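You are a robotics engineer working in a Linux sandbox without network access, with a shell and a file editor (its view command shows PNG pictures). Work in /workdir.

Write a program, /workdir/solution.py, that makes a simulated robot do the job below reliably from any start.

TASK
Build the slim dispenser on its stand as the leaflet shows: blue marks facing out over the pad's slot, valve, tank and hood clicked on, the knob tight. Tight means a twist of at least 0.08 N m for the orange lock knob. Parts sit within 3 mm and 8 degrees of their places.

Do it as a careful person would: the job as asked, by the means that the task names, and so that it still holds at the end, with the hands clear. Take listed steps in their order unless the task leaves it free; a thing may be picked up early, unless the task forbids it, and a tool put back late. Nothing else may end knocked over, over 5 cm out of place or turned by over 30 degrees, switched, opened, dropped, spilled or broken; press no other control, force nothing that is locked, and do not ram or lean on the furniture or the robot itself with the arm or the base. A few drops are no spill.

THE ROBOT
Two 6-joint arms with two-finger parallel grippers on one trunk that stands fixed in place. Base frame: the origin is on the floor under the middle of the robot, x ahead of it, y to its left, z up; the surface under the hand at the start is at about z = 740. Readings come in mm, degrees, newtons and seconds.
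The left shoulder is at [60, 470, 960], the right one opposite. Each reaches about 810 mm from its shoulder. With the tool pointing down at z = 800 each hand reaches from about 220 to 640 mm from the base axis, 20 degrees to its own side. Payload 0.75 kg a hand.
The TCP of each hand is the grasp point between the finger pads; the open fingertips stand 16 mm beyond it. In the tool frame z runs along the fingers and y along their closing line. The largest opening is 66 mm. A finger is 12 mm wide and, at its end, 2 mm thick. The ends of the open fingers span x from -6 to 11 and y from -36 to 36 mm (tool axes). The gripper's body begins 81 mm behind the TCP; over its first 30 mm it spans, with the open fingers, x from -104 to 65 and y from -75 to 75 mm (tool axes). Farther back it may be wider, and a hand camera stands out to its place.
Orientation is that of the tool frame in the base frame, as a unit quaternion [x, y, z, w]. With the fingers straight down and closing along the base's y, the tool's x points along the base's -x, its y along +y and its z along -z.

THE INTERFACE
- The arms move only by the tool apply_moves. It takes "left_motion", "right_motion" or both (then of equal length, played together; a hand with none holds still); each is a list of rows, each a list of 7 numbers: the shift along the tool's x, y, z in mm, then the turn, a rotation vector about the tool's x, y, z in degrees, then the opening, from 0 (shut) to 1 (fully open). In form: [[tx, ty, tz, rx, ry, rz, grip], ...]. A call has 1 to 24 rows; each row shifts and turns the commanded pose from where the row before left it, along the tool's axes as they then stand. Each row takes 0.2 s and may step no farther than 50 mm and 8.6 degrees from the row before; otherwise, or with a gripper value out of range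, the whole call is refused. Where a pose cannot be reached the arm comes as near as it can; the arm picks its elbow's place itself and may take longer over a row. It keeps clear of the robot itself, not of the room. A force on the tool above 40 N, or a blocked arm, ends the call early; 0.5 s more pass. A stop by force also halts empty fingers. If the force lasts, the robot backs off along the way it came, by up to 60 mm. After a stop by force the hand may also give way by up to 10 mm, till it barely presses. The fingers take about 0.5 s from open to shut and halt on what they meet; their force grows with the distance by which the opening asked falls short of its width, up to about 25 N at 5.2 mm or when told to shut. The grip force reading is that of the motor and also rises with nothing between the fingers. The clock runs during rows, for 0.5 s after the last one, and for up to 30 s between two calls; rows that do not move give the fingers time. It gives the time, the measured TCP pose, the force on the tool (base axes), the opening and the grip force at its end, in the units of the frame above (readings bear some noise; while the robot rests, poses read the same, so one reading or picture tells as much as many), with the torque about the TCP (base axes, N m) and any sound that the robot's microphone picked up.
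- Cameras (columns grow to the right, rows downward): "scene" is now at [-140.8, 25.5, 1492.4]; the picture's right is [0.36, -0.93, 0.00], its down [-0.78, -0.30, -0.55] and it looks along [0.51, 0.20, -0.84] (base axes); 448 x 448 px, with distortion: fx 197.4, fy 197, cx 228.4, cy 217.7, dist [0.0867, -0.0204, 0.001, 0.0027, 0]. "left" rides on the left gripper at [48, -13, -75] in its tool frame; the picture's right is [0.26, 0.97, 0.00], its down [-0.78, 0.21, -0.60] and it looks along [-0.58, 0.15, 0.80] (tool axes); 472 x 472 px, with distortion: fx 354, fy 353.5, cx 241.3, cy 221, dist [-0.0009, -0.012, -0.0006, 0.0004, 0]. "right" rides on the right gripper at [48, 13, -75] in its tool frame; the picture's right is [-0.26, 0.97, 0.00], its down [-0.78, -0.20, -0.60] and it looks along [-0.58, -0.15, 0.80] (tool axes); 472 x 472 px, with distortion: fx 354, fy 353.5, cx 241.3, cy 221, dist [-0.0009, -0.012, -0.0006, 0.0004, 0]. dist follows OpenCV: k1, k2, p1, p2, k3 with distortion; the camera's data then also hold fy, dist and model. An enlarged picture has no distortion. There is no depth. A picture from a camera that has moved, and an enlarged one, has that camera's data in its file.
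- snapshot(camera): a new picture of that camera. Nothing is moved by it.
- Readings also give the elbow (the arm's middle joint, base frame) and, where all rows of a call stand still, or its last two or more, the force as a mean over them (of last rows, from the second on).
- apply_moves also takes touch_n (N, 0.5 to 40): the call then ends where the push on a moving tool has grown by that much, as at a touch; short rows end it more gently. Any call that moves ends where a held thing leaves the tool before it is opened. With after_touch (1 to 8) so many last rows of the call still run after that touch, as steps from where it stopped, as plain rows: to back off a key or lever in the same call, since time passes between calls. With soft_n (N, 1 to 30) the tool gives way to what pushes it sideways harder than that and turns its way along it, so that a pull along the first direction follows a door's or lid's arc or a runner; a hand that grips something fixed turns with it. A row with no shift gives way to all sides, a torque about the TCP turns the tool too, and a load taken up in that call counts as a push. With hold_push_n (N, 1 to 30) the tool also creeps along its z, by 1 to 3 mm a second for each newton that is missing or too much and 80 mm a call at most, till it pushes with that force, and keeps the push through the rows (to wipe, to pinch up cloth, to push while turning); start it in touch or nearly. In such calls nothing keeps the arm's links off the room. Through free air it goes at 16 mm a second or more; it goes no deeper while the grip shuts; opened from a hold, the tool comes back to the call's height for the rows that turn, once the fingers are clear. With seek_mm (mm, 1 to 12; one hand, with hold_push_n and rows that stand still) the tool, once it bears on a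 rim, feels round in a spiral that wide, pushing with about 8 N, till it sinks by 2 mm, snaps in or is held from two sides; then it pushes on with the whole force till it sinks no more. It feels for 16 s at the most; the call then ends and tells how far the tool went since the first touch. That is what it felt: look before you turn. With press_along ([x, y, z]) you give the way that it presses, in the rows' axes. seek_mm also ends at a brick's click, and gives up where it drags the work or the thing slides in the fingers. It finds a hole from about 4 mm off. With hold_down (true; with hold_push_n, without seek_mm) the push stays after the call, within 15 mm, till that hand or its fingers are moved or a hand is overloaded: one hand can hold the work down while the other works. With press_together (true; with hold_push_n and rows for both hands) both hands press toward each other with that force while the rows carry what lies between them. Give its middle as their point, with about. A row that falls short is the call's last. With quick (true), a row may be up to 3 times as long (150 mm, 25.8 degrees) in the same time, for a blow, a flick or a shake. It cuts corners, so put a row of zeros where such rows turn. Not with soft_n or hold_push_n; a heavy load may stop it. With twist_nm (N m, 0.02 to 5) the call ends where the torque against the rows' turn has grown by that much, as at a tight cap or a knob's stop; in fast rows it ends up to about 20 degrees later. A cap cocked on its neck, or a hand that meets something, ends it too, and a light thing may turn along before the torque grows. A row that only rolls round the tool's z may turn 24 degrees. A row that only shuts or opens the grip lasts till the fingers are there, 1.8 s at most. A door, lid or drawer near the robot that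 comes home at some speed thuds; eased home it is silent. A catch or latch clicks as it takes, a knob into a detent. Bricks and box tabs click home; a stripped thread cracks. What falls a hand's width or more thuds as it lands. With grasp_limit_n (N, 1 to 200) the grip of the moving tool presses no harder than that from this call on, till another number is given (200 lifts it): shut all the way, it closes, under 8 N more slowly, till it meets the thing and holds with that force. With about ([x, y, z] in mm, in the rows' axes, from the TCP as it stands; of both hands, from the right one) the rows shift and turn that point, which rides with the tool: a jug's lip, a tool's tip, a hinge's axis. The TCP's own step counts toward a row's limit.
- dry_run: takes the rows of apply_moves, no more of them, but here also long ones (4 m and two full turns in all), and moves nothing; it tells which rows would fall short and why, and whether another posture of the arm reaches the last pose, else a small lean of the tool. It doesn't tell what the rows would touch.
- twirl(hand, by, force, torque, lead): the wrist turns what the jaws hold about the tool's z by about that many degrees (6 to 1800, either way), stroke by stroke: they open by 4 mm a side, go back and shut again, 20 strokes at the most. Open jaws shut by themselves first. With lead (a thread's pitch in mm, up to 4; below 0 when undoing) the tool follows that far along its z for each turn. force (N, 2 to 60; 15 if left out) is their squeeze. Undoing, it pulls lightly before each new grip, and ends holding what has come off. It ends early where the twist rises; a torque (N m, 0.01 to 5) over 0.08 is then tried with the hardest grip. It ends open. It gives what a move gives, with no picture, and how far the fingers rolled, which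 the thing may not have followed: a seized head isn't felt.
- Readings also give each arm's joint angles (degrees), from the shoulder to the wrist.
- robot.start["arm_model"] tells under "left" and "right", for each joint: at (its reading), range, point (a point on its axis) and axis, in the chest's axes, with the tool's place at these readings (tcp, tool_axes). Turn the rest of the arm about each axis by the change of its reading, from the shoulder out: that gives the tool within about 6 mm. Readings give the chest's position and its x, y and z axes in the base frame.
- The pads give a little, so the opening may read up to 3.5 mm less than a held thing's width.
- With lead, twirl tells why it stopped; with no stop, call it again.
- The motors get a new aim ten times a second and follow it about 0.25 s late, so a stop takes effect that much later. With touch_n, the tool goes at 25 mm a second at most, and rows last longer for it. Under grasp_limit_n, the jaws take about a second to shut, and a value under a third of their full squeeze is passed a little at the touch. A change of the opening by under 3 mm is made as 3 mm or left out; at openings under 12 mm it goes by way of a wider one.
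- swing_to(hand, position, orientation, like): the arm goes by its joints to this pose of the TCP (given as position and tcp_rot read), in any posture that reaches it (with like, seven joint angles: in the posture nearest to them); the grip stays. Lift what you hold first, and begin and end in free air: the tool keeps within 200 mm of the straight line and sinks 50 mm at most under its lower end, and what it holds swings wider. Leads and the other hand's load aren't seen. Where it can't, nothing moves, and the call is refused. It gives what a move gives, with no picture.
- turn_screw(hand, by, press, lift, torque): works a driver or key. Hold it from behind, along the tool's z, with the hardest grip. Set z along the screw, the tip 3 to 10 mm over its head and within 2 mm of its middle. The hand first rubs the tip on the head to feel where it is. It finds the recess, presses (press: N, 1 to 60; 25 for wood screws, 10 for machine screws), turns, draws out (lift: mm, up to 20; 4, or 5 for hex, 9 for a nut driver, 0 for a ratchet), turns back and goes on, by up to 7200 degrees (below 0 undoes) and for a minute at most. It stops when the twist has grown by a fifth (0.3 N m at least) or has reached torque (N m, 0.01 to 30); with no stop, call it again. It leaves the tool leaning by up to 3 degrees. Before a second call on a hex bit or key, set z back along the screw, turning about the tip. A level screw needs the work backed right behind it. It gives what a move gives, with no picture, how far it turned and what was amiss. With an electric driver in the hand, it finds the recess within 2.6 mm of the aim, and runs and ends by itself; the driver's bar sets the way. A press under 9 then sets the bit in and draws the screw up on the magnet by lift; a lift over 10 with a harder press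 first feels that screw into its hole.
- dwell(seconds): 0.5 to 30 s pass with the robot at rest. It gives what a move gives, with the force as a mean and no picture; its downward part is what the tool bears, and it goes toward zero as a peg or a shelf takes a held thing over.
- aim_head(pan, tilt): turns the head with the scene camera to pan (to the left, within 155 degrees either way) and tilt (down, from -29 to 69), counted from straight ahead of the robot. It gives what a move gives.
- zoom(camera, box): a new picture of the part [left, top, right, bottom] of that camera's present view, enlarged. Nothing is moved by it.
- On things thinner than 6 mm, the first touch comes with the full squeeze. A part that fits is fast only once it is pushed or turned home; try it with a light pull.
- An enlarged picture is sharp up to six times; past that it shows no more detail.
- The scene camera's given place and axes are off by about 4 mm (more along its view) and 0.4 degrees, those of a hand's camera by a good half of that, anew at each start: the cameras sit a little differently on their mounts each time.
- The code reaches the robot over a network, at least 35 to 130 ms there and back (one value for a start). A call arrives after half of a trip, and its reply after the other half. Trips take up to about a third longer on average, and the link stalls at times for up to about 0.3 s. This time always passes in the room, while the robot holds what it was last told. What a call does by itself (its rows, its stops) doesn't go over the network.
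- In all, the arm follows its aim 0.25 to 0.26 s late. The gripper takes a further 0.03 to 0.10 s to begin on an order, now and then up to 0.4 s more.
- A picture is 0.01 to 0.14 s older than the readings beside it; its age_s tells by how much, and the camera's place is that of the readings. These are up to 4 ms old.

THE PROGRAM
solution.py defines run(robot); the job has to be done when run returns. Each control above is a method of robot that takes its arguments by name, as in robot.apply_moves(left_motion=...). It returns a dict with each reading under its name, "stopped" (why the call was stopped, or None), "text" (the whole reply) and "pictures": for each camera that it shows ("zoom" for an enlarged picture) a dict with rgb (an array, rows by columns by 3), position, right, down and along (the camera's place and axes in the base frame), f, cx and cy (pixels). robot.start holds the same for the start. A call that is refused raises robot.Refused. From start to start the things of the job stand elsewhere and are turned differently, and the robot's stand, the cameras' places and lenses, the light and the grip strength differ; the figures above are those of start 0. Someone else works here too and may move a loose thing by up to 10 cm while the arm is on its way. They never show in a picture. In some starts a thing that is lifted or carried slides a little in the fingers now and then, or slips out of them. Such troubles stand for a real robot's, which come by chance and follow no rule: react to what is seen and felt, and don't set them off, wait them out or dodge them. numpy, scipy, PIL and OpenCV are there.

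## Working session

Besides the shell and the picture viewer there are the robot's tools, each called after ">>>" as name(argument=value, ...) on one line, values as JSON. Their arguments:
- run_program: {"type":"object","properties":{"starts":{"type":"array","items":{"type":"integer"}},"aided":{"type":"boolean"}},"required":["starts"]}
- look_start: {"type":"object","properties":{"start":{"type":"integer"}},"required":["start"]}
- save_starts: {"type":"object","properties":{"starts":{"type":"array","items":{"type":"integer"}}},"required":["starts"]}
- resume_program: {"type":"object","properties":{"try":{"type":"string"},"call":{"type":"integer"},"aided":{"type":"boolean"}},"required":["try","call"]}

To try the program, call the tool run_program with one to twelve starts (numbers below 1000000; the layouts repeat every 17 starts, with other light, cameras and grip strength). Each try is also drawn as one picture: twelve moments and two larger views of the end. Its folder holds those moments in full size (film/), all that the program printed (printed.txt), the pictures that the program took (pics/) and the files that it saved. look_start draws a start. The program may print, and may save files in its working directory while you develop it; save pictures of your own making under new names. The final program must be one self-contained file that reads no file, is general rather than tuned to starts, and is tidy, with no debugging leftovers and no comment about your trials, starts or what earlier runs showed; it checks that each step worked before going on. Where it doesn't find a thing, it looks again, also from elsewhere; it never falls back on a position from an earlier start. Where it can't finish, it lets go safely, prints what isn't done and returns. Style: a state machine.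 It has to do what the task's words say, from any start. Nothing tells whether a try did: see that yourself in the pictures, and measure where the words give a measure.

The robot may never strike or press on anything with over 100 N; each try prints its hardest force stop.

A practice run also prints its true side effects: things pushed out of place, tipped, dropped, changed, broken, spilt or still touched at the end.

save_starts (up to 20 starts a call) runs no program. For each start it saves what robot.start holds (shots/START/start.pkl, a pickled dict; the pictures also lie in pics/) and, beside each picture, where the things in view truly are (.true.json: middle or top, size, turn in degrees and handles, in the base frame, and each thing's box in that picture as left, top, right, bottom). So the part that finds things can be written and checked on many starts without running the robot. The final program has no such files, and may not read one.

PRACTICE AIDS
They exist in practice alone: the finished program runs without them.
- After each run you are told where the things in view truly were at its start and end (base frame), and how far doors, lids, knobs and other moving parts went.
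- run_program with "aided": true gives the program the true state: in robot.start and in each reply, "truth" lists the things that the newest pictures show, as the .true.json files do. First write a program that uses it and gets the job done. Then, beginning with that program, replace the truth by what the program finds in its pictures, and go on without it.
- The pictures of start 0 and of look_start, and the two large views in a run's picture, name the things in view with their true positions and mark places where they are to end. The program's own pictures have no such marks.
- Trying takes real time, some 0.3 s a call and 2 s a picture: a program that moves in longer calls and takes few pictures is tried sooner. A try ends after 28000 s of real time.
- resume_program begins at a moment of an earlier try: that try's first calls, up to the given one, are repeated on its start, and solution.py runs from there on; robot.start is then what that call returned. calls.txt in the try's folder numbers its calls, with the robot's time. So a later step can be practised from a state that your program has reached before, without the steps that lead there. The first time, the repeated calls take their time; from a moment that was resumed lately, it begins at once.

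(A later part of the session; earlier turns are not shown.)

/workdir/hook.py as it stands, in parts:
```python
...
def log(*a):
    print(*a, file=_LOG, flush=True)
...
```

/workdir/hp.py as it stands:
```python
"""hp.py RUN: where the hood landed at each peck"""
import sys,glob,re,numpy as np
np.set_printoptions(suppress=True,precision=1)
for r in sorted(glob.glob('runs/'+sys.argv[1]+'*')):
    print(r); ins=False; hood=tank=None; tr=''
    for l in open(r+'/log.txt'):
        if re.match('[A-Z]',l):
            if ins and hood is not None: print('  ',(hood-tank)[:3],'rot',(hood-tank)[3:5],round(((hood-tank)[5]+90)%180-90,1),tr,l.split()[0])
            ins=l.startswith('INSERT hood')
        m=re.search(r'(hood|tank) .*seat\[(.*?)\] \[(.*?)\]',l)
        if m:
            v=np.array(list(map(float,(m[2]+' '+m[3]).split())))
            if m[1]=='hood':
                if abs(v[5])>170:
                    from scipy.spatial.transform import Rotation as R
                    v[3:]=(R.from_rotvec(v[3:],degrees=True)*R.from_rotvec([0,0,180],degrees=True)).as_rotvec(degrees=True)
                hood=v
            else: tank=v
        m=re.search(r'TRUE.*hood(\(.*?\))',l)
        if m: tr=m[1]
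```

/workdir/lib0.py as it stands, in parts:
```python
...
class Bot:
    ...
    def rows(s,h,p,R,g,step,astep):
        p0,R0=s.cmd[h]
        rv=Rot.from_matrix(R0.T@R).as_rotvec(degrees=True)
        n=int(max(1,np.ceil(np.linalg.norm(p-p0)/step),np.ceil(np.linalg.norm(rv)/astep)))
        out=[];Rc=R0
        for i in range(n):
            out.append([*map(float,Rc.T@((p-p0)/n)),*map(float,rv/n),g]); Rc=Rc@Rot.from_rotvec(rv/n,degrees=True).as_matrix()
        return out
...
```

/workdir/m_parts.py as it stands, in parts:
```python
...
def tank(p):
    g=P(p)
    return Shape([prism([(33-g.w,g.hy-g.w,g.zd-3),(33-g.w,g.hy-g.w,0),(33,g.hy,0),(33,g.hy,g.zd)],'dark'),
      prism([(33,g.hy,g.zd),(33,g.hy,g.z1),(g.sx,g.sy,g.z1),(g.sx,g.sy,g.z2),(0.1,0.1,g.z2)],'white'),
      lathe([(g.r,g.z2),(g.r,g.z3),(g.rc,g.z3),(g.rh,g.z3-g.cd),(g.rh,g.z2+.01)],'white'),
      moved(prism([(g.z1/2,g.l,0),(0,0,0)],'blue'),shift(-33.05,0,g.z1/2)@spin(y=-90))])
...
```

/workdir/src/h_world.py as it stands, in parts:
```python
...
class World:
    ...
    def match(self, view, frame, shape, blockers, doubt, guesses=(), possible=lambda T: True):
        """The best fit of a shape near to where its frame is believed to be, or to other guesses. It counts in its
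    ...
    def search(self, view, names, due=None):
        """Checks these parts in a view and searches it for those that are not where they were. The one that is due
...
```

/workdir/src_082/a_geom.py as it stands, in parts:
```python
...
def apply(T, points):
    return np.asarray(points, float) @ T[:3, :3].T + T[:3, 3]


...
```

```bash
cd /workdir && python hp.py 083_start158 | cut -c1-90; python hp.py 083_start159 | cut -c1-90
```

```text
runs/083_start158
   [ 0.  -0.9  6.8] rot [-0.5 -0.8] 0.1 (520, -10, 941, 0, -88) ALIGN
   [ 0.1 -1.5  7.1] rot [-0.8 -0.8] -0.5 (520, -11, 941, 0, -89) ALIGN
   [1.3 0.9 7.9] rot [-1.6 -2.1] -1.1 (521, -10, 942, 2, -89) ALIGN
   [ 0.2 -1.5  7.2] rot [ 0.8 -0.1] 0.3 (521, -11, 941, 2, -88) ALIGN
   [1.1 0.9 7.1] rot [-0.3 -1.3] -0.3 (521, -10, 941, 0, -88) ALIGN
   [2.1 1.9 7.2] rot [-0.9 -1.2] -1.1 (522, -8, 941, 1, -88) ALIGN
   [0.7 0.8 7.7] rot [-0.1 -0.8] 0.3 (520, -10, 941, 1, -87) ALIGN
   [1.3 2.7 7. ] rot [-1.1 -1. ] 0.6 (521, -8, 941, 1, -87) SETBACK
   [ 0.5 -0.5  8.1] rot [-1.3 -0.6] 1.4 (522, -8, 941, 1, -86) ALIGN
   [0.3 2.2 7.5] rot [-1.6 -1. ] 1.7 (521, -7, 941, 1, -86) ALIGN
   [-0.1  1.9  7.3] rot [ 0.4 -1.4] -1.1 (520, -8, 942, 1, -89) ALIGN
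   [-0.1 -0.8  6.3] rot [ 0.2 -1.3] -1.1 (520, -11, 941, 1, -88) ALIGN
   [-0.4  0.5  7.7] rot [-0.6 -0.4] -0.3 (520, -9, 942, 1, -87) ALIGN
   [1.  1.7 7.3] rot [-1.7 -1.3] -0.4 (521, -8, 941, 1, -87) ALIGN
   [1.1 1.7 7.6] rot [-0.5 -0.7] 1.5 (521, -8, 941, 1, -85) ALIGN
   [0.9 1.7 7.4] rot [-1. -1.] 0.9 (521, -8, 941, 1, -86) SETBACK
   [4.8 1.1 6.8] rot [-0.7 -1. ] -0.7 (522, -9, 942, 2, -90) ALIGN
   [2.9 1.8 5.6] rot [-1.3  0.6] -1.9 (519, -9, 941, 1, -91) ALIGN
   [3.9 0.1 7. ] rot [-0.8  0.1] 0.8 (520, -8, 941, 1, -89) ALIGN
   [ 3.5 -1.3  6.7] rot [-2.1  0.1] 0.2 (520, -8, 941, 1, -89) ALIGN
   [4.1 1.2 7.3] rot [0.2 0.4] 0.2 (521, -7, 942, 1, -88) ALIGN
   [ 5.2 -1.1  7.5] rot [-1.  -2.2] -1.1 (522, -8, 941, 0, -88) ALIGN
   [ 2.6 -2.2  6.9] rot [-1.2 -0.6] 0.8 (519, -10, 941, 0, -88) ALIGN
   [ 3.  -0.3  6.9] rot [-0.4  0.6] -0.4 (519, -8, 941, 0, -89) SETBACK
   [1.  0.3 5.6] rot [ 0.8 -0.2] 1.2 (519, -14, 941, 1, -87) ALIGN
   [0.6 0.  5.6] rot [-0.4 -0.3] 0.9 (518, -14, 941, 1, -88) ALIGN
   [2.3 0.3 5.8] rot [-0.7 -0.4] 0.6 (520, -14, 942, 1, -88) ALIGN
   [ 0.5 -1.1  9.8] rot [-0.7 -0.3] 0.9 (518, -15, 945, 1, -88) ALIGN
   [0.9 0.2 5.8] rot [-0.1 -0.5] -0.1 (518, -14, 941, 1, -89) ALIGN
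   [1.2 0.2 6.1] rot [-0.4 -0.3] -0.3 (518, -14, 942, 1, -89) ALIGN
   [ 0.6 -1.5 10.1] rot [-1.  -1.4] 0.3 (517, -15, 946, 2, -89) ALIGN
   [0.3 0.2 5.7] rot [-0.1 -0.5] 0.7 (517, -14, 941, 1, -88) SETBACK
   [ 3.3 -1.4  6.9] rot [ 0.2 -1.6] 0.7 (519, -12, 943, 3, -89) ALIGN
   [ 3.  -1.8  7. ] rot [-0.8 -0.9] 1.8 (518, -11, 943, 3, -88) ALIGN
   [ 3.3 -0.8  5.7] rot [-1.5 -0.4] 0.3 (519, -9, 941, 2, -90) ALIGN
   [ 5.4 -1.   6.1] rot [-0.2  1.7] 0.0 (521, -9, 941, 0, -90) ALIGN
   [ 3.4 -0.8  6.1] rot [-0.8  0.1] -0.4 (519, -8, 941, 1, -90) ALIGN
   [ 4.8 -1.   8.3] rot [-1.1 -3. ] -1.9 (521, -7, 942, 2, -90) ALIGN
   [ 3.1 -2.1  7.8] rot [-0.3  0. ] 0.4 (520, -9, 942, 1, -88) ALIGN
   [4.8 0.8 7. ] rot [-1.3  0.4] 1.4 (521, -6, 941, 1, -88) SETBACK
   [3.4 0.8 7.6] rot [-0.9 -1.5] -1.8 (522, -8, 941, 2, -89) ALIGN
   [2.9 1.5 8.7] rot [-0.3  0.2] -0.9 (522, -7, 942, 2, -89) ALIGN
   [3.4 1.6 7.6] rot [-0.7 -1.6] 0.4 (522, -7, 941, 1, -88) ALIGN
   [ 2.5 -0.8  7.9] rot [-0.6 -1.2] 0.3 (521, -9, 941, 1, -87) ALIGN
   [3.1 0.6 8.1] rot [-0.8  0. ] 2.1 (522, -7, 941, 2, -86) ALIGN
   [3.9 0.7 7.7] rot [-0.5 -1.5] 0.7 (522, -6, 941, 1, -87) ALIGN
   [ 1.6 -0.2  9. ] rot [0.2 0.5] -0.2 (520, -8, 942, 2, -88) ALIGN
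   [ 2.2 -0.5  6.9] rot [-1.9 -1.9] -1.2 (521, -7, 941, 1, -88) SETBACK
   [0.9 1.2 5.5] rot [-1.   0.3] -0.2 (519, -8, 942, 0, -90) ALIGN
   [ 0.9 -0.4  5.9] rot [ 1.3 -0.2] -0.4 (518, -10, 943, 2, -90) ALIGN
   [1.3 0.6 6. ] rot [ 1.3 -0.2] -0.5 (519, -9, 941, 2, -90) ALIGN
   [1.1 1.6 5.3] rot [ 1.9 -0.7] 0.9 (519, -8, 941, 3, -89) ALIGN
   [ 1.7 -0.3  5.6] rot [-0.5 -0.1] -0.5 (520, -10, 942, 0, -90) ALIGN
   [ 3.2 -0.1  5.9] rot [-0.6  0.5] -0.3 (521, -9, 942, 1, -90) ALIGN
   [ 1.3 -0.4  5.3] rot [ 0.4 -0.1] -0.6 (519, -11, 942, 1, -90) ALIGN
   [0.3 0.8 5.3] rot [-0.2 -0.2] 0.9 (518, -10, 942, 1, -89) SETBACK
   [2.  1.  6.1] rot [-0.3  0. ] 2.0 (520, -9, 942, 0, -88) ALIGN
   [1.1 0.7 5. ] rot [ 2.2 -0.9] 1.7 (519, -9, 941, 2, -88) ALIGN
   [1.1 2.  6.3] rot [0.1 0.3] -0.4 (520, -9, 942, 0, -90) ALIGN
   [0.6 2.9 5.8] rot [0.8 0.2] 0.3 (520, -8, 941, 1, -89) ALIGN
   [1.  1.2 5.1] rot [-0.8 -0.2] 0.7 (520, -10, 942, 1, -89) ALIGN
   [1.9 1.4 5.7] rot [-0.1  0.3] 1.0 (521, -9, 942, 0, -88) ALIGN
   [ 1.1 -0.9  5.5] rot [0.4 0.3] 1.0 (520, -12, 942, 1, -88) ALIGN
   [0.8 1.7 1.6] rot [ 0.6 -1.2] 1.0 (520, -10, 938, 2, -88) CLICK
runs/083_start159
   [-0.1  0.5  5.4] rot [-0.1 -0.2] 0.7 (419, 90, 941, 0, 91) ALIGN
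   [0.  0.4 6. ] rot [-0.9 -0.4] 0.2 (419, 90, 942, 1, 91) ALIGN
   [-0.5  1.1  5.4] rot [-0.8 -0.7] 0.3 (418, 91, 941, 2, 91) ALIGN
   [-0.9  0.5  4.8] rot [-0.4  0.2] 0.4 (418, 89, 942, 1, 91) ALIGN
   [-2.6  1.   5.7] rot [ 0.  -0.5] -0.9 (417, 90, 941, 1, 89) ALIGN
   [-0.1  1.3  5.2] rot [-1.  -0.9] -0.7 (419, 91, 941, 2, 89) ALIGN
   [-1.4  0.5  4.8] rot [0.2 0.6] 0.0 (418, 89, 941, 1, 90) ALIGN
   [-1.6  1.7  4.6] rot [-0.1 -0.1] -0.2 (417, 90, 941, 1, 90) INSERT
   [-1.4  2.1  4. ] rot [-0.7 -0.9] -0.3 (417, 91, 941, 2, 89) SETBACK
   [0.8 0.4 7. ] rot [-0.4 -0.1] 1.4 (421, 90, 941, 1, 92) ALIGN
   [-2.4  0.5  7. ] rot [-0.8 -0.3] 1.0 (418, 90, 942, 1, 92) ALIGN
   [-1.9  1.3  7.1] rot [ 0.  -0.2] -1.0 (420, 91, 941, 0, 90) ALIGN
   [-0.1  1.   6.4] rot [-0.1  1.4] -1.1 (421, 90, 940, 2, 90) ALIGN
   [-2.   1.8  5.4] rot [ 0.1 -0.3] 0.1 (419, 92, 941, 0, 90) ALIGN
   [0.  2.4 6.8] rot [-0.2 -0.4] 0.1 (421, 92, 941, 1, 90) ALIGN
   [-1.6  1.   6.6] rot [ 0.1 -0.7] 1.1 (419, 91, 941, 0, 91) ALIGN
   [-1.4  3.   6.8] rot [ 0.1 -0.7] 1.2 (420, 93, 941, 0, 91) SETBACK
   [-0.5  0.7  6.6] rot [0.5 0.1] -1.1 (420, 90, 941, 0, 88) ALIGN
   [-2.4  0.6  7.2] rot [0.7 0. ] -1.2 (419, 90, 941, 0, 88) ALIGN
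   [-0.5  2.8  6.2] rot [-0.2  0.3] -0.1 (420, 92, 941, 1, 89) ALIGN
   [-1.4  0.6  6.3] rot [-0.2  0. ] 0.0 (419, 90, 941, 1, 89) ALIGN
   [-1.   1.9  6.1] rot [-0.2 -1.3] 1.0 (419, 91, 941, 2, 90) ALIGN
   [0.1 2.5 7.5] rot [-0.5 -0.9] 0.9 (420, 92, 942, 2, 90) ALIGN
   [-1.2  0.9  7.4] rot [-0.6 -0.2] -1.5 (420, 90, 942, 1, 88) ALIGN
   [-1.7  2.4  6.4] rot [ 0.1 -0.1] -1.2 (419, 92, 941, 1, 88) SETBACK
   [-2.2  1.2  4.9] rot [ 0.1 -0.4] 0.1 (418, 89, 941, 0, -90) ALIGN
   [-2.4  0.3  6.2] rot [-0.9 -0.6] -0.6 (418, 89, 942, 1, -91) ALIGN
   [-1.4  1.5  6. ] rot [-1.3 -1. ] -1.1 (419, 90, 942, 2, -91) ALIGN
   [-1.4  0.2  5.6] rot [-0.5 -0.2] -1.2 (419, 89, 941, 0, -92) ALIGN
   [-1.8  1.   6. ] rot [-0.7 -0.3] -1.8 (419, 90, 941, 1, -92) ALIGN
   [-0.4  1.8  4.7] rot [-0.4 -0.1] -1.4 (420, 90, 941, 0, -92) ALIGN
   [ 0.3 -0.2  4.1] rot [-0.5 -0.4] -0.7 (420, 88, 941, 0, -91) INSERT
   [-0.1 -0.6  4.3] rot [-1.1 -0.3] -1.9 (420, 88, 941, 1, -92) ALIGN
   [-2.6  1.2  5.6] rot [-0.4 -0.5] -0.8 (417, 89, 941, 0, -91) SETBACK
   [0.1 1.1 5.9] rot [-0.6  0.2] -0.3 (421, 89, 941, 1, -91) ALIGN
   [-2.1  0.   7.1] rot [-1.4 -1.2] -0.1 (419, 89, 942, 2, -91) ALIGN
   [0.2 2.1 7.4] rot [-1.7 -1.3] -1.1 (421, 91, 943, 2, -92) ALIGN
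   [-0.3 -0.2  5.7] rot [-0.1  0.1] -1.2 (420, 88, 941, 0, -92) ALIGN
   [-1.8  2.   4.9] rot [-0.6 -1.3] -0.5 (419, 90, 941, 2, -91) ALIGN
   [0.3 2.  7.8] rot [-1.1 -1.6] -0.6 (421, 91, 943, 2, -91) ALIGN
   [-0.6  0.9  6.7] rot [-0.1 -0.5] 0.4 (420, 90, 942, 1, -90) ALIGN
   [-1.4  2.7  6.5] rot [-0.7 -0.8] 0.2 (419, 92, 941, 1, -90) SETBACK
   [0.7 0.5 6.8] rot [-0.9  0.1] -1.5 (422, 90, 941, 1, -92) ALIGN
   [-2.5  0.4  5.2] rot [-0.3 -0.8] -1.4 (418, 89, 942, 1, -92) ALIGN
   [-1.   1.4  1.6] rot [-2.  -0.7] -0.2 (420, 91, 937, 2, -91) CLICK
```

```bash
cd /workdir && n=$(grep -n "^ALIGN hood" runs/083_start159/log.txt | head -1 | cut -d: -f1); sed -n "$n,+135p" runs/083_start159/log.txt | grep -v "stand" | sed 's/ at\[[^]]*\]//; s/ w5[0-9.]*//; s/ inhand.*//; s/ p=[0-9.]*//; s/  */ /g' | cut -c1-150
```

```text
ALIGN hood left 56.4 1 1.8 seat cpu148 #458
 TRUE hood(420, 87, 983, 1, 90)
 171 True tank s=0.73 v=0.61 d=[ 0.1 -0.1 0. -0.1 -0.2 -0.1] seat[-0.2 -0.1 0.1] [-0. -0. 0.5]
 171 True hood s=0.87 v=0.54 d=[-0.5 0.7 -0.6 0.1 -0. -0.1] seat[ 2.5 -3.7 46.1] [0.1 0. 0.1]
 172 True hood s=0.78 v=0.98 d=[ 0. -0. 0. -0.1 0.1 0. ] seat[ 2.5 -3.7 46.1] [0. 0. 0.1]
 172 None tank seat[-0.1 -0.1 0.1] [-0.1 -0.1 0.5]
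 173 True tank s=0.72 v=0.54 d=[ 0.8 1.5 -0.8 0. -0.1 0.2] seat[-0.1 -0.1 0.1] [-0.1 -0.1 0.5]
 173 True hood s=0.62 v=0.80 d=[-1.8 1.1 1.3 0.9 0.2 0.1] seat[ 1.5 -3.3 47.3] [ 0.6 -0.4 0.2]
 t556 l3 lag[-0.3 1.7 9.1 -1.3 -0.7 -0.2] F[ 3.7 -4.6 0.6] HOOD -0.52 0.81 35.48 -0.51
 TRUE hood(418, 91, 970, 2, 90)
 174 True tank s=0.73 v=0.60 d=[ 0.2 -0. 0.1 -0. -0.3 -0.1] seat[-0.1 -0.1 0.1] [-0. -0.1 0.5]
 174 True hood s=0.91 v=0.54 d=[-0.4 0.3 -0.4 0.1 0.1 -0.1] seat[-1.1 1.1 35.3] [ 1.4 0.3 -0. ]
 TRUE hood(418, 91, 971, 2, 90)
 175 True hood s=0.80 v=0.98 d=[ 0.1 -0. 0.1 -0.1 -0.1 -0. ] seat[-1.1 1.1 35.3] [ 1.3 0.3 -0. ]
 175 True tank s=0.92 v=0.09 d=[-0.3 -0. -0. -0. -0.1 -0.3] seat[-0. -0.1 0.1] [-0. -0.1 0.5]
 176 True tank s=0.67 v=0.46 d=[ 1. 0.3 -0.2 0.1 0.1 -0. ] seat[-0.1 -0.1 0.1] [-0. -0.1 0.5]
 176 True hood s=0.66 v=0.77 d=[-0.3 0.8 -0. 0.3 1.2 0. ] seat[-1.1 1.4 35.3] [1.5 0.5 0.1]
 t559 l3 lag[ 0.2 0.8 9.8 -1.6 -0.3 0.6] F[ 4.2 -3.4 0. ] HOOD -0.53 -0.82 21.53 0.10
 TRUE hood(418, 89, 957, 1, 91)
 177 True tank s=0.77 v=0.48 d=[ 0.2 0. 0.1 -0.2 0.4 -0. ] seat[-0. -0.1 0.1] [-0.1 -0.1 0.5]
 177 True hood s=0.94 v=0.40 d=[-0.1 -0.2 -0.1 0. 0.1 -0. ] seat[-0.9 -0.9 21.5] [ 0.3 -0. 0.6]
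 178 True hood s=0.79 v=0.97 d=[ 0.2 -0. 0.1 0. -0.3 0. ] seat[-0.9 -0.9 21.5] [ 0.3 -0.1 0.6]
 178 None tank seat[-0. -0.1 0.1] [-0. -0.1 0.5]
 179 True tank s=0.72 v=0.39 d=[ 0.6 0.1 -0.3 0.1 0.3 0.1] seat[-0.1 -0.1 0.1] [-0. -0.1 0.5]
 179 True hood s=0.68 v=0.75 d=[-0.3 0.4 0.2 0.3 1.2 0.1] seat[-1.2 -0.6 21.8] [0.4 0.2 0.6]
 t562 l2 lag[-0.4 0.7 7.4 -1.2 -0.2 0.4] F[ 3.1 -3.1 -0.3] HOOD 0.60 0.03 17.44 0.26
 TRUE hood(419, 90, 952, 1, 91)
 180 True tank s=0.78 v=0.46 d=[ 0.2 0. 0.1 -0.2 0.2 -0.1] seat[ 0. -0.1 0.1] [-0.1 -0.1 0.5]
 180 True hood s=0.96 v=0.42 d=[-0.2 -0.4 -0.1 0. 0. 0.1] seat[ 0.2 -0.1 17.5] [0.1 0.1 0.8]
 181 True hood s=0.81 v=0.98 d=[ 0.2 -0. 0.1 0.1 -0.4 0. ] seat[ 0.3 -0.1 17.5] [0.1 0.1 0.8]
 181 True tank s=0.98 v=0.05 d=[-0.4 -0. 0.1 0. -0.3 0.2] seat[ 0. -0.1 0.1] [-0. -0.1 0.5]
 182 True tank s=0.73 v=0.38 d=[ 0.5 -0.1 -0.5 0.1 0.3 0.1] seat[-0. -0. 0.1] [-0. -0.1 0.5]
 182 True hood s=0.69 v=0.77 d=[-0.5 0.3 -0.7 0.2 1.1 0.3] seat[ 0.5 0.1 17. ] [0.1 0.3 0.8]
 t564 l2 lag[-3.6 -2. 7.3 -1.1 -0.3 0. ] F[ 3.2 -3.7 0. ] HOOD 0.41 0.30 10.58 0.53
 TRUE hood(419, 90, 946, 1, 91)
 183 True tank s=0.77 v=0.44 d=[ 0.1 0.1 -0. -0.2 -0.1 -0.1] seat[ 0. -0. 0.1] [-0.1 -0.1 0.5]
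 183 True hood s=0.88 v=0.40 d=[-0.4 -0.1 -0.2 -0. -0.1 -0. ] seat[ 0. 0.4 10.6] [0. 0.4 1.1]
 184 True hood s=0.79 v=0.98 d=[ 0.2 -0. 0.1 0.1 -0.4 0. ] seat[ 0. 0.4 10.6] [0. 0.4 1.1]
 184 True tank s=0.94 v=0.05 d=[-0.2 0.2 -0. -0. -0.1 0.4] seat[ 0. -0. 0.1] [-0. -0.1 0.5]
 185 True tank s=0.71 v=0.33 d=[ 0.9 0.1 -0.1 0.1 -0.1 0.1] seat[ 0. -0. 0.1] [-0. -0.1 0.5]
 185 True hood s=0.72 v=0.77 d=[-0.4 0.5 0.4 0.3 0.8 0.2] seat[ 0. 0.6 10.7] [0.1 0.5 1. ]
INSERT hood [ 0.6 10.5 0.8] 2 cpu156 #477
 t567 l1 lag[-4. -2.5 5.7 -1.1 -0.2 0. ] F[ 2.8 -2.2 0.4] HOOD 0.44 0.52 8.26 0.44
 t568 l1 lag[-4.1 -3. 6.3 -1.1 -0.2 -0.1] F[ 4. -3.3 1.8] HOOD 0.03 0.53 5.76 0.51
 t569 l1 lag[-4.2 -3.6 3.8 -0.9 0. -0.1] F[ 3.4 -2.4 4.2] HOOD 0.10 0.54 5.68 0.48
 t569 l1 lag[-4.5 -3.7 1.3 -0.8 0.1 -0.2] F[ 2.3 -2.5 3.5] HOOD 0.33 0.19 5.70 0.59
 t571 l4 lag[ -1.6 1.5 -10.6 0.6 1.4 0.3] F[-0.3 0.3 5.8] HOOD 0.34 0.51 5.38 0.57
 TRUE hood(419, 90, 941, 1, 91)
 186 True hood s=0.79 v=0.98 d=[ 0.3 -0. 0.2 0.1 -0.5 -0. ] seat[0.5 0.6 5.7] [-0.1 -0.6 1.1]
 187 True tank s=0.84 v=0.39 d=[ 0.2 0.1 0. -0.3 0.3 -0.1] seat[0.1 0. 0.3] [-0.1 -0.1 0.5]
 187 True hood s=0.87 v=0.39 d=[-0.3 -0.5 -0.2 0. -0. 0.1] seat[0.3 0.3 5.4] [-0.1 -0.7 1.1]
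 188 True hood s=0.81 v=0.98 d=[ 0.1 0.1 0.2 0. -0. -0. ] seat[0.3 0.4 5.5] [-0.1 -0.7 1.1]
 188 None tank seat[0.1 0. 0.3] [-0.1 -0.1 0.5]
 TRUE hood(419, 90, 941, 0, 91)
 189 True tank s=0.80 v=0.26 d=[ 0.1 -0.3 -0.7 0.2 0.3 -0. ] seat[0.1 0. 0.1] [-0. 0. 0.5]
 189 True hood s=0.72 v=0.74 d=[-0.3 0.1 0. 0.2 1.1 0.1] seat[0. 0.5 5.5] [-0.1 -0.2 1.2]
 t574 l4 lag[ 0.7 -1.9 3.9 -1.3 -0.2 0.3] F[-2.7 2.1 -2. ] HOOD -0.80 0.86 6.72 0.69
 t575 l2 lag[ 1.1 -2.5 0.1 -1. -0.1 0.4] F[-2.4 2.7 -0.6] HOOD 0.43 -0.35 12.32 0.66
ALIGN hood left 56.4 1 1.8 seat cpu158 #488
 TRUE hood(420, 89, 948, 1, 91)
 190 True tank s=0.79 v=0.45 d=[-0. 0. -0.1 -0.2 0. -0. ] seat[ 0.2 -0. 0. ] [-0.1 0. 0.5]
 190 True hood s=0.65 v=0.40 d=[-0.1 -0.4 0.1 -0. -0.1 0.1] seat[ 0.6 -0.4 12.4] [-0.1 -0.3 1.2]
 191 True hood s=0.80 v=0.98 d=[ 0.1 0.1 0.1 -0. -0.3 -0. ] seat[ 0.6 -0.4 12.4] [-0.1 -0.3 1.2]
 191 True tank s=0.97 v=0.05 d=[-0.3 -0. 0.1 0. -0.2 0.4] seat[ 0.1 -0. 0.1] [-0.1 -0. 0.5]
 192 True tank s=0.69 v=0.36 d=[-0. 0.5 -0.2 0.2 0.1 0. ] seat[0.1 0. 0.1] [-0.1 0. 0.5]
 192 True hood s=0.72 v=0.75 d=[ 0.2 -0.2 0.1 0.1 0.6 0.2] seat[ 0.9 -0.4 12.3] [-0.1 -0.2 1.2]
 t578 l1 lag[ 1. -0.8 12.7 -1.6 -0.7 0.1] F[ 1.7 -1.2 -1.5] HOOD 0.76 -0.91 15.69 0.22
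 TRUE hood(420, 89, 952, 1, 91)
 193 True tank s=0.79 v=0.46 d=[ 0. 0. -0.1 -0.2 0.1 -0. ] seat[0.1 0. 0. ] [-0.1 0. 0.5]
 193 True hood s=0.95 v=0.42 d=[-0.1 -0.1 0.1 -0.1 -0.1 0.1] seat[ 0.9 -0.7 15.8] [-0.4 -0.1 0.8]
 TRUE hood(419, 90, 954, 1, 91)
 194 True hood s=0.81 v=0.98 d=[ 0.1 0.1 0.1 -0. -0.3 -0.1] seat[ 0.9 -0.7 15.8] [-0.4 -0.1 0.8]
 194 True tank s=0.98 v=0.05 d=[-0.3 -0. 0.1 0. -0.2 0.1] seat[0.1 0. 0.1] [-0.1 -0. 0.5]
 TRUE hood(420, 89, 954, 1, 91)
 195 True tank s=0.72 v=0.36 d=[ 0. 0.1 -0.2 0.1 0.1 0.1] seat[0.1 0. 0.1] [-0.1 0. 0.5]
 195 True hood s=0.61 v=0.75 d=[-0.5 1.3 2.3 0.3 -0.1 -0.3] seat[ 0.9 -0.1 16.6] [-0.3 -0.2 0.7]
 t581 l2 lag[-1. 0.5 8.5 -1.5 -0.5 -0.1] F[ 3.5 -4.7 -0.3] HOOD 0.53 0.75 9.91 0.16
 TRUE hood(419, 90, 945, 1, 91)
 196 True tank s=0.80 v=0.44 d=[ 0.1 0.2 -0.1 -0.2 -0.3 -0. ] seat[ 0.1 -0. -0.1] [-0.1 -0. 0.5]
 196 True hood s=0.93 v=0.41 d=[-0.4 -0.6 -0.4 0. -0. 0.2] seat[0.3 0.6 9.7] [-0.5 -0.4 0.7]
 197 True hood s=0.79 v=0.98 d=[ 0.1 0. 0.1 0. -0.2 -0. ] seat[0.4 0.6 9.7] [-0.5 -0.5 0.7]
 197 True tank s=0.98 v=0.05 d=[-0.1 -0. 0. 0. -0.1 0.1] seat[ 0.1 -0. -0.1] [-0.1 -0.1 0.5]
 198 True tank s=0.71 v=0.33 d=[ 0.1 -0. -0.3 0.2 0. 0. ] seat[ 0.1 0. -0.1] [-0. -0.1 0.5]
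 198 True hood s=0.71 v=0.75 d=[-0.4 -0.2 -0.6 -0. 0.7 0.2] seat[0.4 0.5 9.4] [-0.5 -0.3 0.7]
INSERT hood [0.6 9.4 0.5] 2 cpu164 #499
 t584 l1 lag[-3.8 -2.5 8.9 -1.3 -0.3 -0.2] F[ 3.9 -3.3 0.4] HOOD 0.21 0.56 7.03 0.26
 t584 l1 lag[-4.2 -2.5 6.8 -1.2 -0.3 -0.1] F[ 3.2 -2.3 0.1] HOOD 0.29 0.00 6.71 0.14
 t585 l1 lag[-4.8 -2.5 5.8 -1.1 -0.2 -0.1] F[ 3.5 -2.5 1.7] HOOD 0.62 -0.05 6.42 0.13
 t586 l1 lag[-5.3 -2.6 4.9 -0.9 0. -0.2] F[ 3.8 -2.7 2.8] HOOD 0.59 -0.03 6.65 0.22
 t587 l4 lag[ -2.4 1.8 -11.4 0.8 1.2 0.2] F[-0.3 -0.2 7. ] HOOD 0.36 0.42 6.33 0.22
 TRUE hood(419, 90, 942, 1, 91)
 199 True hood s=0.81 v=0.98 d=[ 0.2 0. 0.1 0. -0.2 -0. ] seat[0.5 0.6 6.4] [-0.9 -0.9 0.7]
 200 True tank s=0.82 v=0.40 d=[ 0.1 0.1 0. -0.3 0.3 -0.2] seat[0.2 0.1 0.1] [-0.1 -0. 0.5]
 200 True hood s=0.86 v=0.40 d=[-0.5 -0.4 -0.4 -0.1 -0.1 0.2] seat[0.3 0.4 6. ] [-1. -0.9 0.8]
 201 True hood s=0.81 v=0.98 d=[ 0.1 0.1 0.2 -0. 0. -0.1] seat[0.3 0.4 6.1] [-1. -0.9 0.7]
 201 True tank s=0.98 v=0.05 d=[-0.1 -0. 0. 0. -0.1 0.1] seat[0.1 0.1 0.1] [-0.1 -0. 0.5]
 202 True tank s=0.72 v=0.29 d=[ 0.1 0.1 -0.7 0.1 -0.1 0.1] seat[ 0.2 0.1 -0. ] [-0.1 -0.1 0.6]
 202 True hood s=0.70 v=0.74 d=[-0.4 0.2 0. 0.1 0.9 0.1] seat[0.2 0.5 6. ] [-1. -0.5 0.8]
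 t591 l4 lag[-0.5 -1.2 4. -0.8 0. 0.2] F[ 0.2 -0.5 -0.7] HOOD 0.06 0.25 6.15 0.22
 t592 l2 lag[ 0.8 -2.2 4.6 -0.9 -0.1 0.3] F[-1.9 1.1 -0.9] HOOD -0.33 0.32 10.83 0.18
ALIGN hood left 56.4 1 1.8 seat cpu166 #510
 TRUE hood(419, 90, 946, 1, 91)
 203 True tank s=0.78 v=0.44 d=[ 0. 0.1 -0.1 -0.2 -0.1 -0.1] seat[ 0.3 0.1 -0.1] [-0.1 -0.1 0.5]
 203 True hood s=0.93 v=0.41 d=[-0.1 -0.2 -0. -0. -0. 0.1] seat[-0.4 0.6 10.8] [-0.9 -0.4 0.7]
 TRUE hood(419, 90, 947, 1, 91)
```

```bash
cd /workdir && cat > t83.py <<'EOF'
"""bias of the hood's believed place against the truth, per run (first attempt)"""
import sys,glob,re,pickle,numpy as np
from scipy.spatial.transform import Rotation as R
np.set_printoptions(suppress=True,precision=1,sign=' ',linewidth=200)
ST={0:(420,90),4:(420,90),6:(420,90),8:(420,90),1:(520,-10),3:(520,-10),5:(520,-10),7:(470,140),10:(420,-10),11:(470,-60),13:(470,-60),12:(470,90)}
for run in sys.argv[1:]:
  for r in sorted(glob.glob('runs/'+run+'*')):
    s=int(r.split('start')[1]); st=np.array(ST.get(s%17,(470,40)),float)
    on=False; rows=[]; tr=None; hood=tank=None; n=0; head=''; first=True; ty=None
    for l in open(r+'/log.txt'):
        if re.match('[A-Z]',l):
            on=l.startswith(('ALIGN hood','INSERT hood')); n+=l.startswith('INSERT hood')
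            if l.startswith('ALIGN hood') and not head: head=' '.join(l.split()[2:5])
            if l.startswith('SETBACK') and n: first=False
        m=re.search(r'TRUE.*hood\((.*?)\)',l)
        if m: tr=np.array(eval(m[1]),float)
        m=re.search(r'TRUE.*body\((.*?)\)',l)
        if m and first and n==0: ty=eval(m[1])
        m=re.search(r'(hood|tank) .*seat\[(.*?)\] \[(.*?)\]',l)
        if m:
            v=np.array(list(map(float,(m[2]+' '+m[3]).split())))
            if m[1]=='hood':
                if abs(v[5])>170: v[3:]=(R.from_rotvec(v[3:],degrees=True)*R.from_rotvec([0,0,180],degrees=True)).as_rotvec(degrees=True)
                hood=v; fresh=True
            else: tank=v
        if l.startswith('  t') and on and first and hood is not None and tr is not None and fresh and hood[2]<20:
            fresh=False
            c=hood[:3]+R.from_rotvec(hood[3:],degrees=True).apply([0,0,17]); top=tank[:3]+R.from_rotvec(tank[3:],degrees=True).apply([0,0,146])-(0,0,146)
            rel=c-top
            rows.append([rel[1]-(tr[0]-st[0]),-rel[0]-(tr[1]-st[1]),rel[2]-17-(tr[2]-935),(hood[5]-tank[5]-(tr[4]-ty[4])+90)%180-90, top[1],-top[0]])
    if rows:
        a=np.array(rows); print(r[5:],f'{head:16s}',f'pecks {n:3d} n{len(a):3d}',a.mean(0),'sd',a.std(0)[:4],ty)
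EOF
python t83.py 070 072 083
```

```text
Traceback (most recent call last):
  File "/workdir/t83.py", line 30, in <module>
    rows.append([rel[1]-(tr[0]-st[0]),-rel[0]-(tr[1]-st[1]),rel[2]-17-(tr[2]-935),(hood[5]-tank[5]-(tr[4]-ty[4])+90)%180-90, top[1],-top[0]])
                                                                                                    ~~^^^
IndexError: index 4 is out of bounds for axis 0 with size 4
```

```bash
cd /workdir && sed -i 's/tr=np.array(eval(m\[1\]),float)/tr=np.array(eval(m[1])+(np.nan,),float)/; s/ty=eval(m\[1\])/ty=eval(m[1])+(np.nan,)/; s/,ty)$/,ty[3:5])/' t83.py && python t83.py 070 072 083
```

```text
070_start117 left 56.4 35     pecks   4 n 15 [-0.8  0.5 -0.1  nan  0.4  0.1] sd [ 0.9  1.5  0.4  nan] (0, nan)
070_start118 left 56.4 25     pecks   1 n  2 [-0.5  0.  -0.3  nan -0.1 -0.1] sd [ 0.8  0.2  0.1  nan] (0, nan)
070_start119 left 56.3 15     pecks   4 n 13 [-0.7  1.1  0.2  nan  0.4  0. ] sd [ 1.8  1.   0.5  nan] (0, nan)
070_start120 right 56.3 45    pecks   1 n  4 [-0.9 -0.9  0.5  nan -0.5  0.5] sd [ 0.5  0.8  0.3  nan] (0, nan)
070_start121 left 56.3 44     pecks   3 n 11 [-2.4 -1.4  1.7  nan -0.2 -0. ] sd [ 0.8  1.1  0.3  nan] (0, nan)
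070_start122 left 56.5 45     pecks   1 n  2 [ 0.1 -2.5  0.4  nan -0.2  0.3] sd [ 0.1  1.7  0.4  nan] (0, nan)
070_start123 left 56.4 15     pecks  14 n 29 [ 0.2  0.2  0.6  nan  0.5  0.1] sd [ 0.8  1.2  0.3  nan] (0, nan)
070_start124 right 56.3 45    pecks   1 n  3 [-3.2  1.2  0.9  nan -0.   0.1] sd [ 0.6  1.6  0.5  nan] (0, nan)
070_start125 left 56.4 0      pecks  30 n  2 [ 5.3  0.1 -3.4  nan -0.2  0.5] sd [ 0.3  0.8  0.7  nan] (0, nan)
070_start127 left 56.3 25     pecks   3 n 11 [-0.3 -1.1  0.2  nan  0.1  0.5] sd [ 1.3  1.7  0.3  nan] (0, nan)
070_start128 left 56.4 35     pecks   3 n  7 [-0.9  0.9 -0.5  nan  0.2  0.4] sd [ 1.2  1.7  0.6  nan] (0, nan)
072_start129 left 56.2 35     pecks   2 n  6 [-0.4  0.1  0.5 -0.3  0.2  0. ] sd [ 1.2  1.8  0.5  0.4] (0, -89)
072_start130 right 56.5 34    pecks   1 n  2 [-0.  -0.6  0.5 -0.6  0.1  0.3] sd [ 0.2  1.7  0.4  0.3] (0, -91)
072_start131 left 56.2 26     pecks   1 n  3 [ 0.1 -1.7  1.2 -0.2 -0.   0.1] sd [ 0.4  1.3  0.3  0.2] (0, -90)
072_start132 right 56.5 35    pecks   1 n  2 [-3.  -0.6 -1.3  0.  -0.  -0.4] sd [ 2.6  0.1  0.2  0. ] (0, -90)
072_start133 left 56.4 44     pecks   3 n 10 [-0.2 -0.5  0.5  0.3  0.1 -0.4] sd [ 1.6  1.2  0.2  0.4] (0, -89)
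072_start134 left 56.3 35     pecks   3 n  9 [ 0.7  1.8 -1.5 -0.4 -0.1  0.3] sd [ 0.9  1.2  0.5  0.3] (0, -90)
072_start135 left 56.5 26     pecks  13 n 27 [ 0.6  0.6 -0.9 -0.5  0.4  0.8] sd [ 1.5  1.6  0.4  0.3] (0, -90)
072_start136 left 56.2 15     pecks   2 n  6 [-0.2  0.4  0.5 -0.1  0.3 -0.1] sd [ 1.1  1.4  0.8  0.2] (0, -90)
072_start137 right 56.6 46    pecks   1 n  3 [-2.4 -1.3 -1.3 -0.4 -0.3 -0.2] sd [ 1.6  1.   0.1  0.4] (0, -90)
072_start140 left 56.5 16     pecks   1 n  4 [-0.3 -0.1  0.5  0.4  0.5 -0.1] sd [ 1.2  0.6  0.3  0.2] (0, -89)
072_start142 left 56.4 0      pecks   5 n 12 [ 0.5 -0.5 -1.1  0.1  0.9  0. ] sd [ 0.7  0.7  0.3  0.1] (0, -90)
072_start143 left 56.3 25     pecks   2 n  6 [ 1.5  1.8 -0.4 -0.3  0.  -0.3] sd [ 0.5  1.4  0.3  0.1] (0, -90)
083_start156 right 56.4 45    pecks   1 n  2 [-0.3 -0.3 -0.   0.   0.1  0. ] sd [ 0.4  0.1  0.3  0.1] (0, -90)
083_start157 left 56.3 15     pecks   1 n  2 [ 0.2 -0.7  0.5  0.4  0.3  0.1] sd [ 0.3  0.2  0.   0.1] (0, -89)
083_start158 left 56.3 19     pecks  64 n 29 [-0.6 -0.6  0.9 -1.1 -0.4  0.5] sd [ 1.4  1.6  0.6  0.6] (0, -89)
083_start159 left 56.4 1      pecks  45 n 30 [ 1.8  0.5 -1.1  0.7  0.3  0.2] sd [ 1.4  1.3  0.6  0.4] (0, -89)
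083_start160 left 56.2 25     pecks   2 n  7 [ 0.3 -0.8 -0.8 -0.4  0.7 -0.1] sd [ 1.1  1.5  0.5  0.4] (0, -90)
083_start161 left 56.4 16     pecks   2 n  6 [-0.7 -0.3  0.9 -0.9  0.3 -0.2] sd [ 1.   0.6  0.4  0.3] (0, -91)
083_start162 left 56.4 35     pecks   4 n 12 [ 0.2 -0.7  0.3 -0.   0.4  0.1] sd [ 0.8  1.7  0.5  0.3] (0, -89)
083_start163 left 56.2 34     pecks   4 n 15 [-0.3 -0.   1.3  0.6  0.2  0.1] sd [ 0.8  1.2  0.4  0.3] (0, -90)
083_start164 right 56.4 25    pecks   1 n  3 [-1.1 -1.5  0.2  0.7  0.1  0.5] sd [ 2.4  0.9  0.5  0. ] (0, -89)
083_start165 left 56.3 25     pecks  21 n 31 [ 0.6  0.7 -0.3 -0.1  0.   0.6] sd [ 0.9  1.3  0.6  0.3] (0, -90)
083_start166 right 56.6 35    pecks  19 n 31 [ 1.2 -1.3 -1.1  0.9 -0.2  1.2] sd [ 1.3  1.5  0.6  0.3] (0, -90)
083_start167 left 56.4 44     pecks   1 n  3 [-1.3 -0.1  0.5  1.  -0.1  0.2] sd [ 0.5  0.7  0.4  0.3] (0, -89)
```

```bash
cd /workdir && sed -i 's/rows.append(\[rel\[1\]-(tr\[0\]-st\[0\]),-rel\[0\]-(tr\[1\]-st\[1\])/rows.append([rel[0]-(tr[0]-st[0]),rel[1]-(tr[1]-st[1])/; s/top\[1\],-top\[0\]/top[0],top[1]/' t83.py && python t83.py 070 072 083
```

```text
070_start117 left 56.4 35     pecks   4 n 15 [-0.3  0.6 -0.1  nan -0.1  0.4] sd [ 0.4  0.4  0.4  nan] (0, nan)
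070_start118 left 56.4 25     pecks   1 n  2 [-0.   0.5 -0.3  nan  0.1 -0.1] sd [ 0.2  0.2  0.1  nan] (0, nan)
070_start119 left 56.3 15     pecks   4 n 13 [ 0.   0.   0.2  nan -0.   0.4] sd [ 0.5  0.3  0.5  nan] (0, nan)
070_start120 right 56.3 45    pecks   1 n  4 [-0.6 -0.4  0.5  nan -0.5 -0.5] sd [ 0.4  0.2  0.3  nan] (0, nan)
070_start121 left 56.3 44     pecks   3 n 11 [-2.  -1.3  1.7  nan  0.  -0.2] sd [ 0.4  0.4  0.3  nan] (0, nan)
070_start122 left 56.5 45     pecks   1 n  2 [ 0.5  0.1  0.4  nan -0.3 -0.2] sd [ 0.3  0.1  0.4  nan] (0, nan)
070_start123 left 56.4 15     pecks  14 n 29 [-0.  -0.4  0.6  nan -0.1  0.5] sd [ 0.4  0.4  0.3  nan] (0, nan)
070_start124 right 56.3 45    pecks   1 n  3 [-0.5  0.1  0.9  nan -0.1 -0. ] sd [ 0.4  0.3  0.5  nan] (0, nan)
070_start125 left 56.4 0      pecks  30 n  2 [ 4.9  1.3 -3.4  nan -0.5 -0.2] sd [ 0.2  0.3  0.7  nan] (0, nan)
070_start127 left 56.3 25     pecks   3 n 11 [ 0.1 -0.2  0.2  nan -0.5  0.1] sd [ 0.4  0.3  0.3  nan] (0, nan)
070_start128 left 56.4 35     pecks   3 n  7 [ 0.4  0.6 -0.5  nan -0.4  0.2] sd [ 0.5  0.2  0.6  nan] (0, nan)
072_start129 left 56.2 35     pecks   2 n  6 [-0.6  0.1  0.5 -0.3 -0.   0.2] sd [ 0.3  0.3  0.5  0.4] (0, -89)
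072_start130 right 56.5 34    pecks   1 n  2 [ 0.6 -0.   0.5 -0.6 -0.3  0.1] sd [ 0.3  0.2  0.4  0.3] (0, -91)
072_start131 left 56.2 26     pecks   1 n  3 [ 0.  -0.2  1.2 -0.2 -0.1 -0. ] sd [ 0.5  0.3  0.3  0.2] (0, -90)
072_start132 right 56.5 35    pecks   1 n  2 [ 0.1 -0.5 -1.3  0.   0.4 -0. ] sd [ 0.6  0.1  0.2  0. ] (0, -90)
072_start133 left 56.4 44     pecks   3 n 10 [-0.  -0.1  0.5  0.3  0.4  0.1] sd [ 0.3  0.3  0.2  0.4] (0, -89)
072_start134 left 56.3 35     pecks   3 n  9 [ 1.   1.5 -1.5 -0.4 -0.3 -0.1] sd [ 0.5  0.4  0.5  0.3] (0, -90)
072_start135 left 56.5 26     pecks  13 n 27 [ 0.7  1.  -0.9 -0.5 -0.8  0.4] sd [ 0.4  0.4  0.4  0.3] (0, -90)
072_start136 left 56.2 15     pecks   2 n  6 [ 0.1  0.   0.5 -0.1  0.1  0.3] sd [ 0.3  0.6  0.8  0.2] (0, -90)
072_start137 right 56.6 46    pecks   1 n  3 [-0.4 -0.7 -1.3 -0.4  0.2 -0.3] sd [ 0.4  0.5  0.1  0.4] (0, -90)
072_start140 left 56.5 16     pecks   1 n  4 [-0.1 -0.   0.5  0.4  0.1  0.5] sd [ 0.2  0.3  0.3  0.2] (0, -89)
072_start142 left 56.4 0      pecks   5 n 12 [ 0.3 -0.6 -1.1  0.1 -0.   0.9] sd [ 0.5  0.5  0.3  0.1] (0, -90)
072_start143 left 56.3 25     pecks   2 n  6 [ 0.5  0.5 -0.4 -0.3  0.3  0. ] sd [ 0.4  0.2  0.3  0.1] (0, -90)
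083_start156 right 56.4 45    pecks   1 n  2 [ 0.3 -0.3 -0.   0.  -0.   0.1] sd [ 0.1  0.4  0.3  0.1] (0, -90)
083_start157 left 56.3 15     pecks   1 n  2 [ 0.2 -0.3  0.5  0.4 -0.1  0.3] sd [ 0.3  0.2  0.   0.1] (0, -89)
083_start158 left 56.3 19     pecks  64 n 29 [-0.6 -0.5  0.9 -1.1 -0.5 -0.4] sd [ 0.4  0.5  0.6  0.6] (0, -89)
083_start159 left 56.4 1      pecks  45 n 30 [ 1.5  0.7 -1.1  0.7 -0.2  0.3] sd [ 0.5  0.4  0.6  0.4] (0, -89)
083_start160 left 56.2 25     pecks   2 n  7 [-0.  -0.8 -0.8 -0.4  0.1  0.7] sd [ 0.4  0.6  0.5  0.4] (0, -90)
083_start161 left 56.4 16     pecks   2 n  6 [-0.4 -0.7  0.9 -0.9  0.2  0.3] sd [ 0.3  0.2  0.4  0.3] (0, -91)
083_start162 left 56.4 35     pecks   4 n 12 [-0.1  0.1  0.3 -0.  -0.1  0.4] sd [ 0.4  0.4  0.5  0.3] (0, -89)
083_start163 left 56.2 34     pecks   4 n 15 [-0.3 -0.2  1.3  0.6 -0.1  0.2] sd [ 0.4  0.4  0.4  0.3] (0, -90)
083_start164 right 56.4 25    pecks   1 n  3 [ 0.2 -0.4  0.2  0.7 -0.5  0.1] sd [ 0.3  0.5  0.5  0. ] (0, -89)
083_start165 left 56.3 25     pecks  21 n 31 [ 0.6  0.8 -0.3 -0.1 -0.6  0. ] sd [ 0.4  0.5  0.6  0.3] (0, -90)
083_start166 right 56.6 35    pecks  19 n 31 [ 1.1 -1.3 -1.1  0.9 -1.2 -0.2] sd [ 0.4  0.5  0.6  0.3] (0, -90)
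083_start167 left 56.4 44     pecks   1 n  3 [-0.6  0.   0.5  1.  -0.2 -0.1] sd [ 0.2  0.2  0.4  0.3] (0, -89)
```

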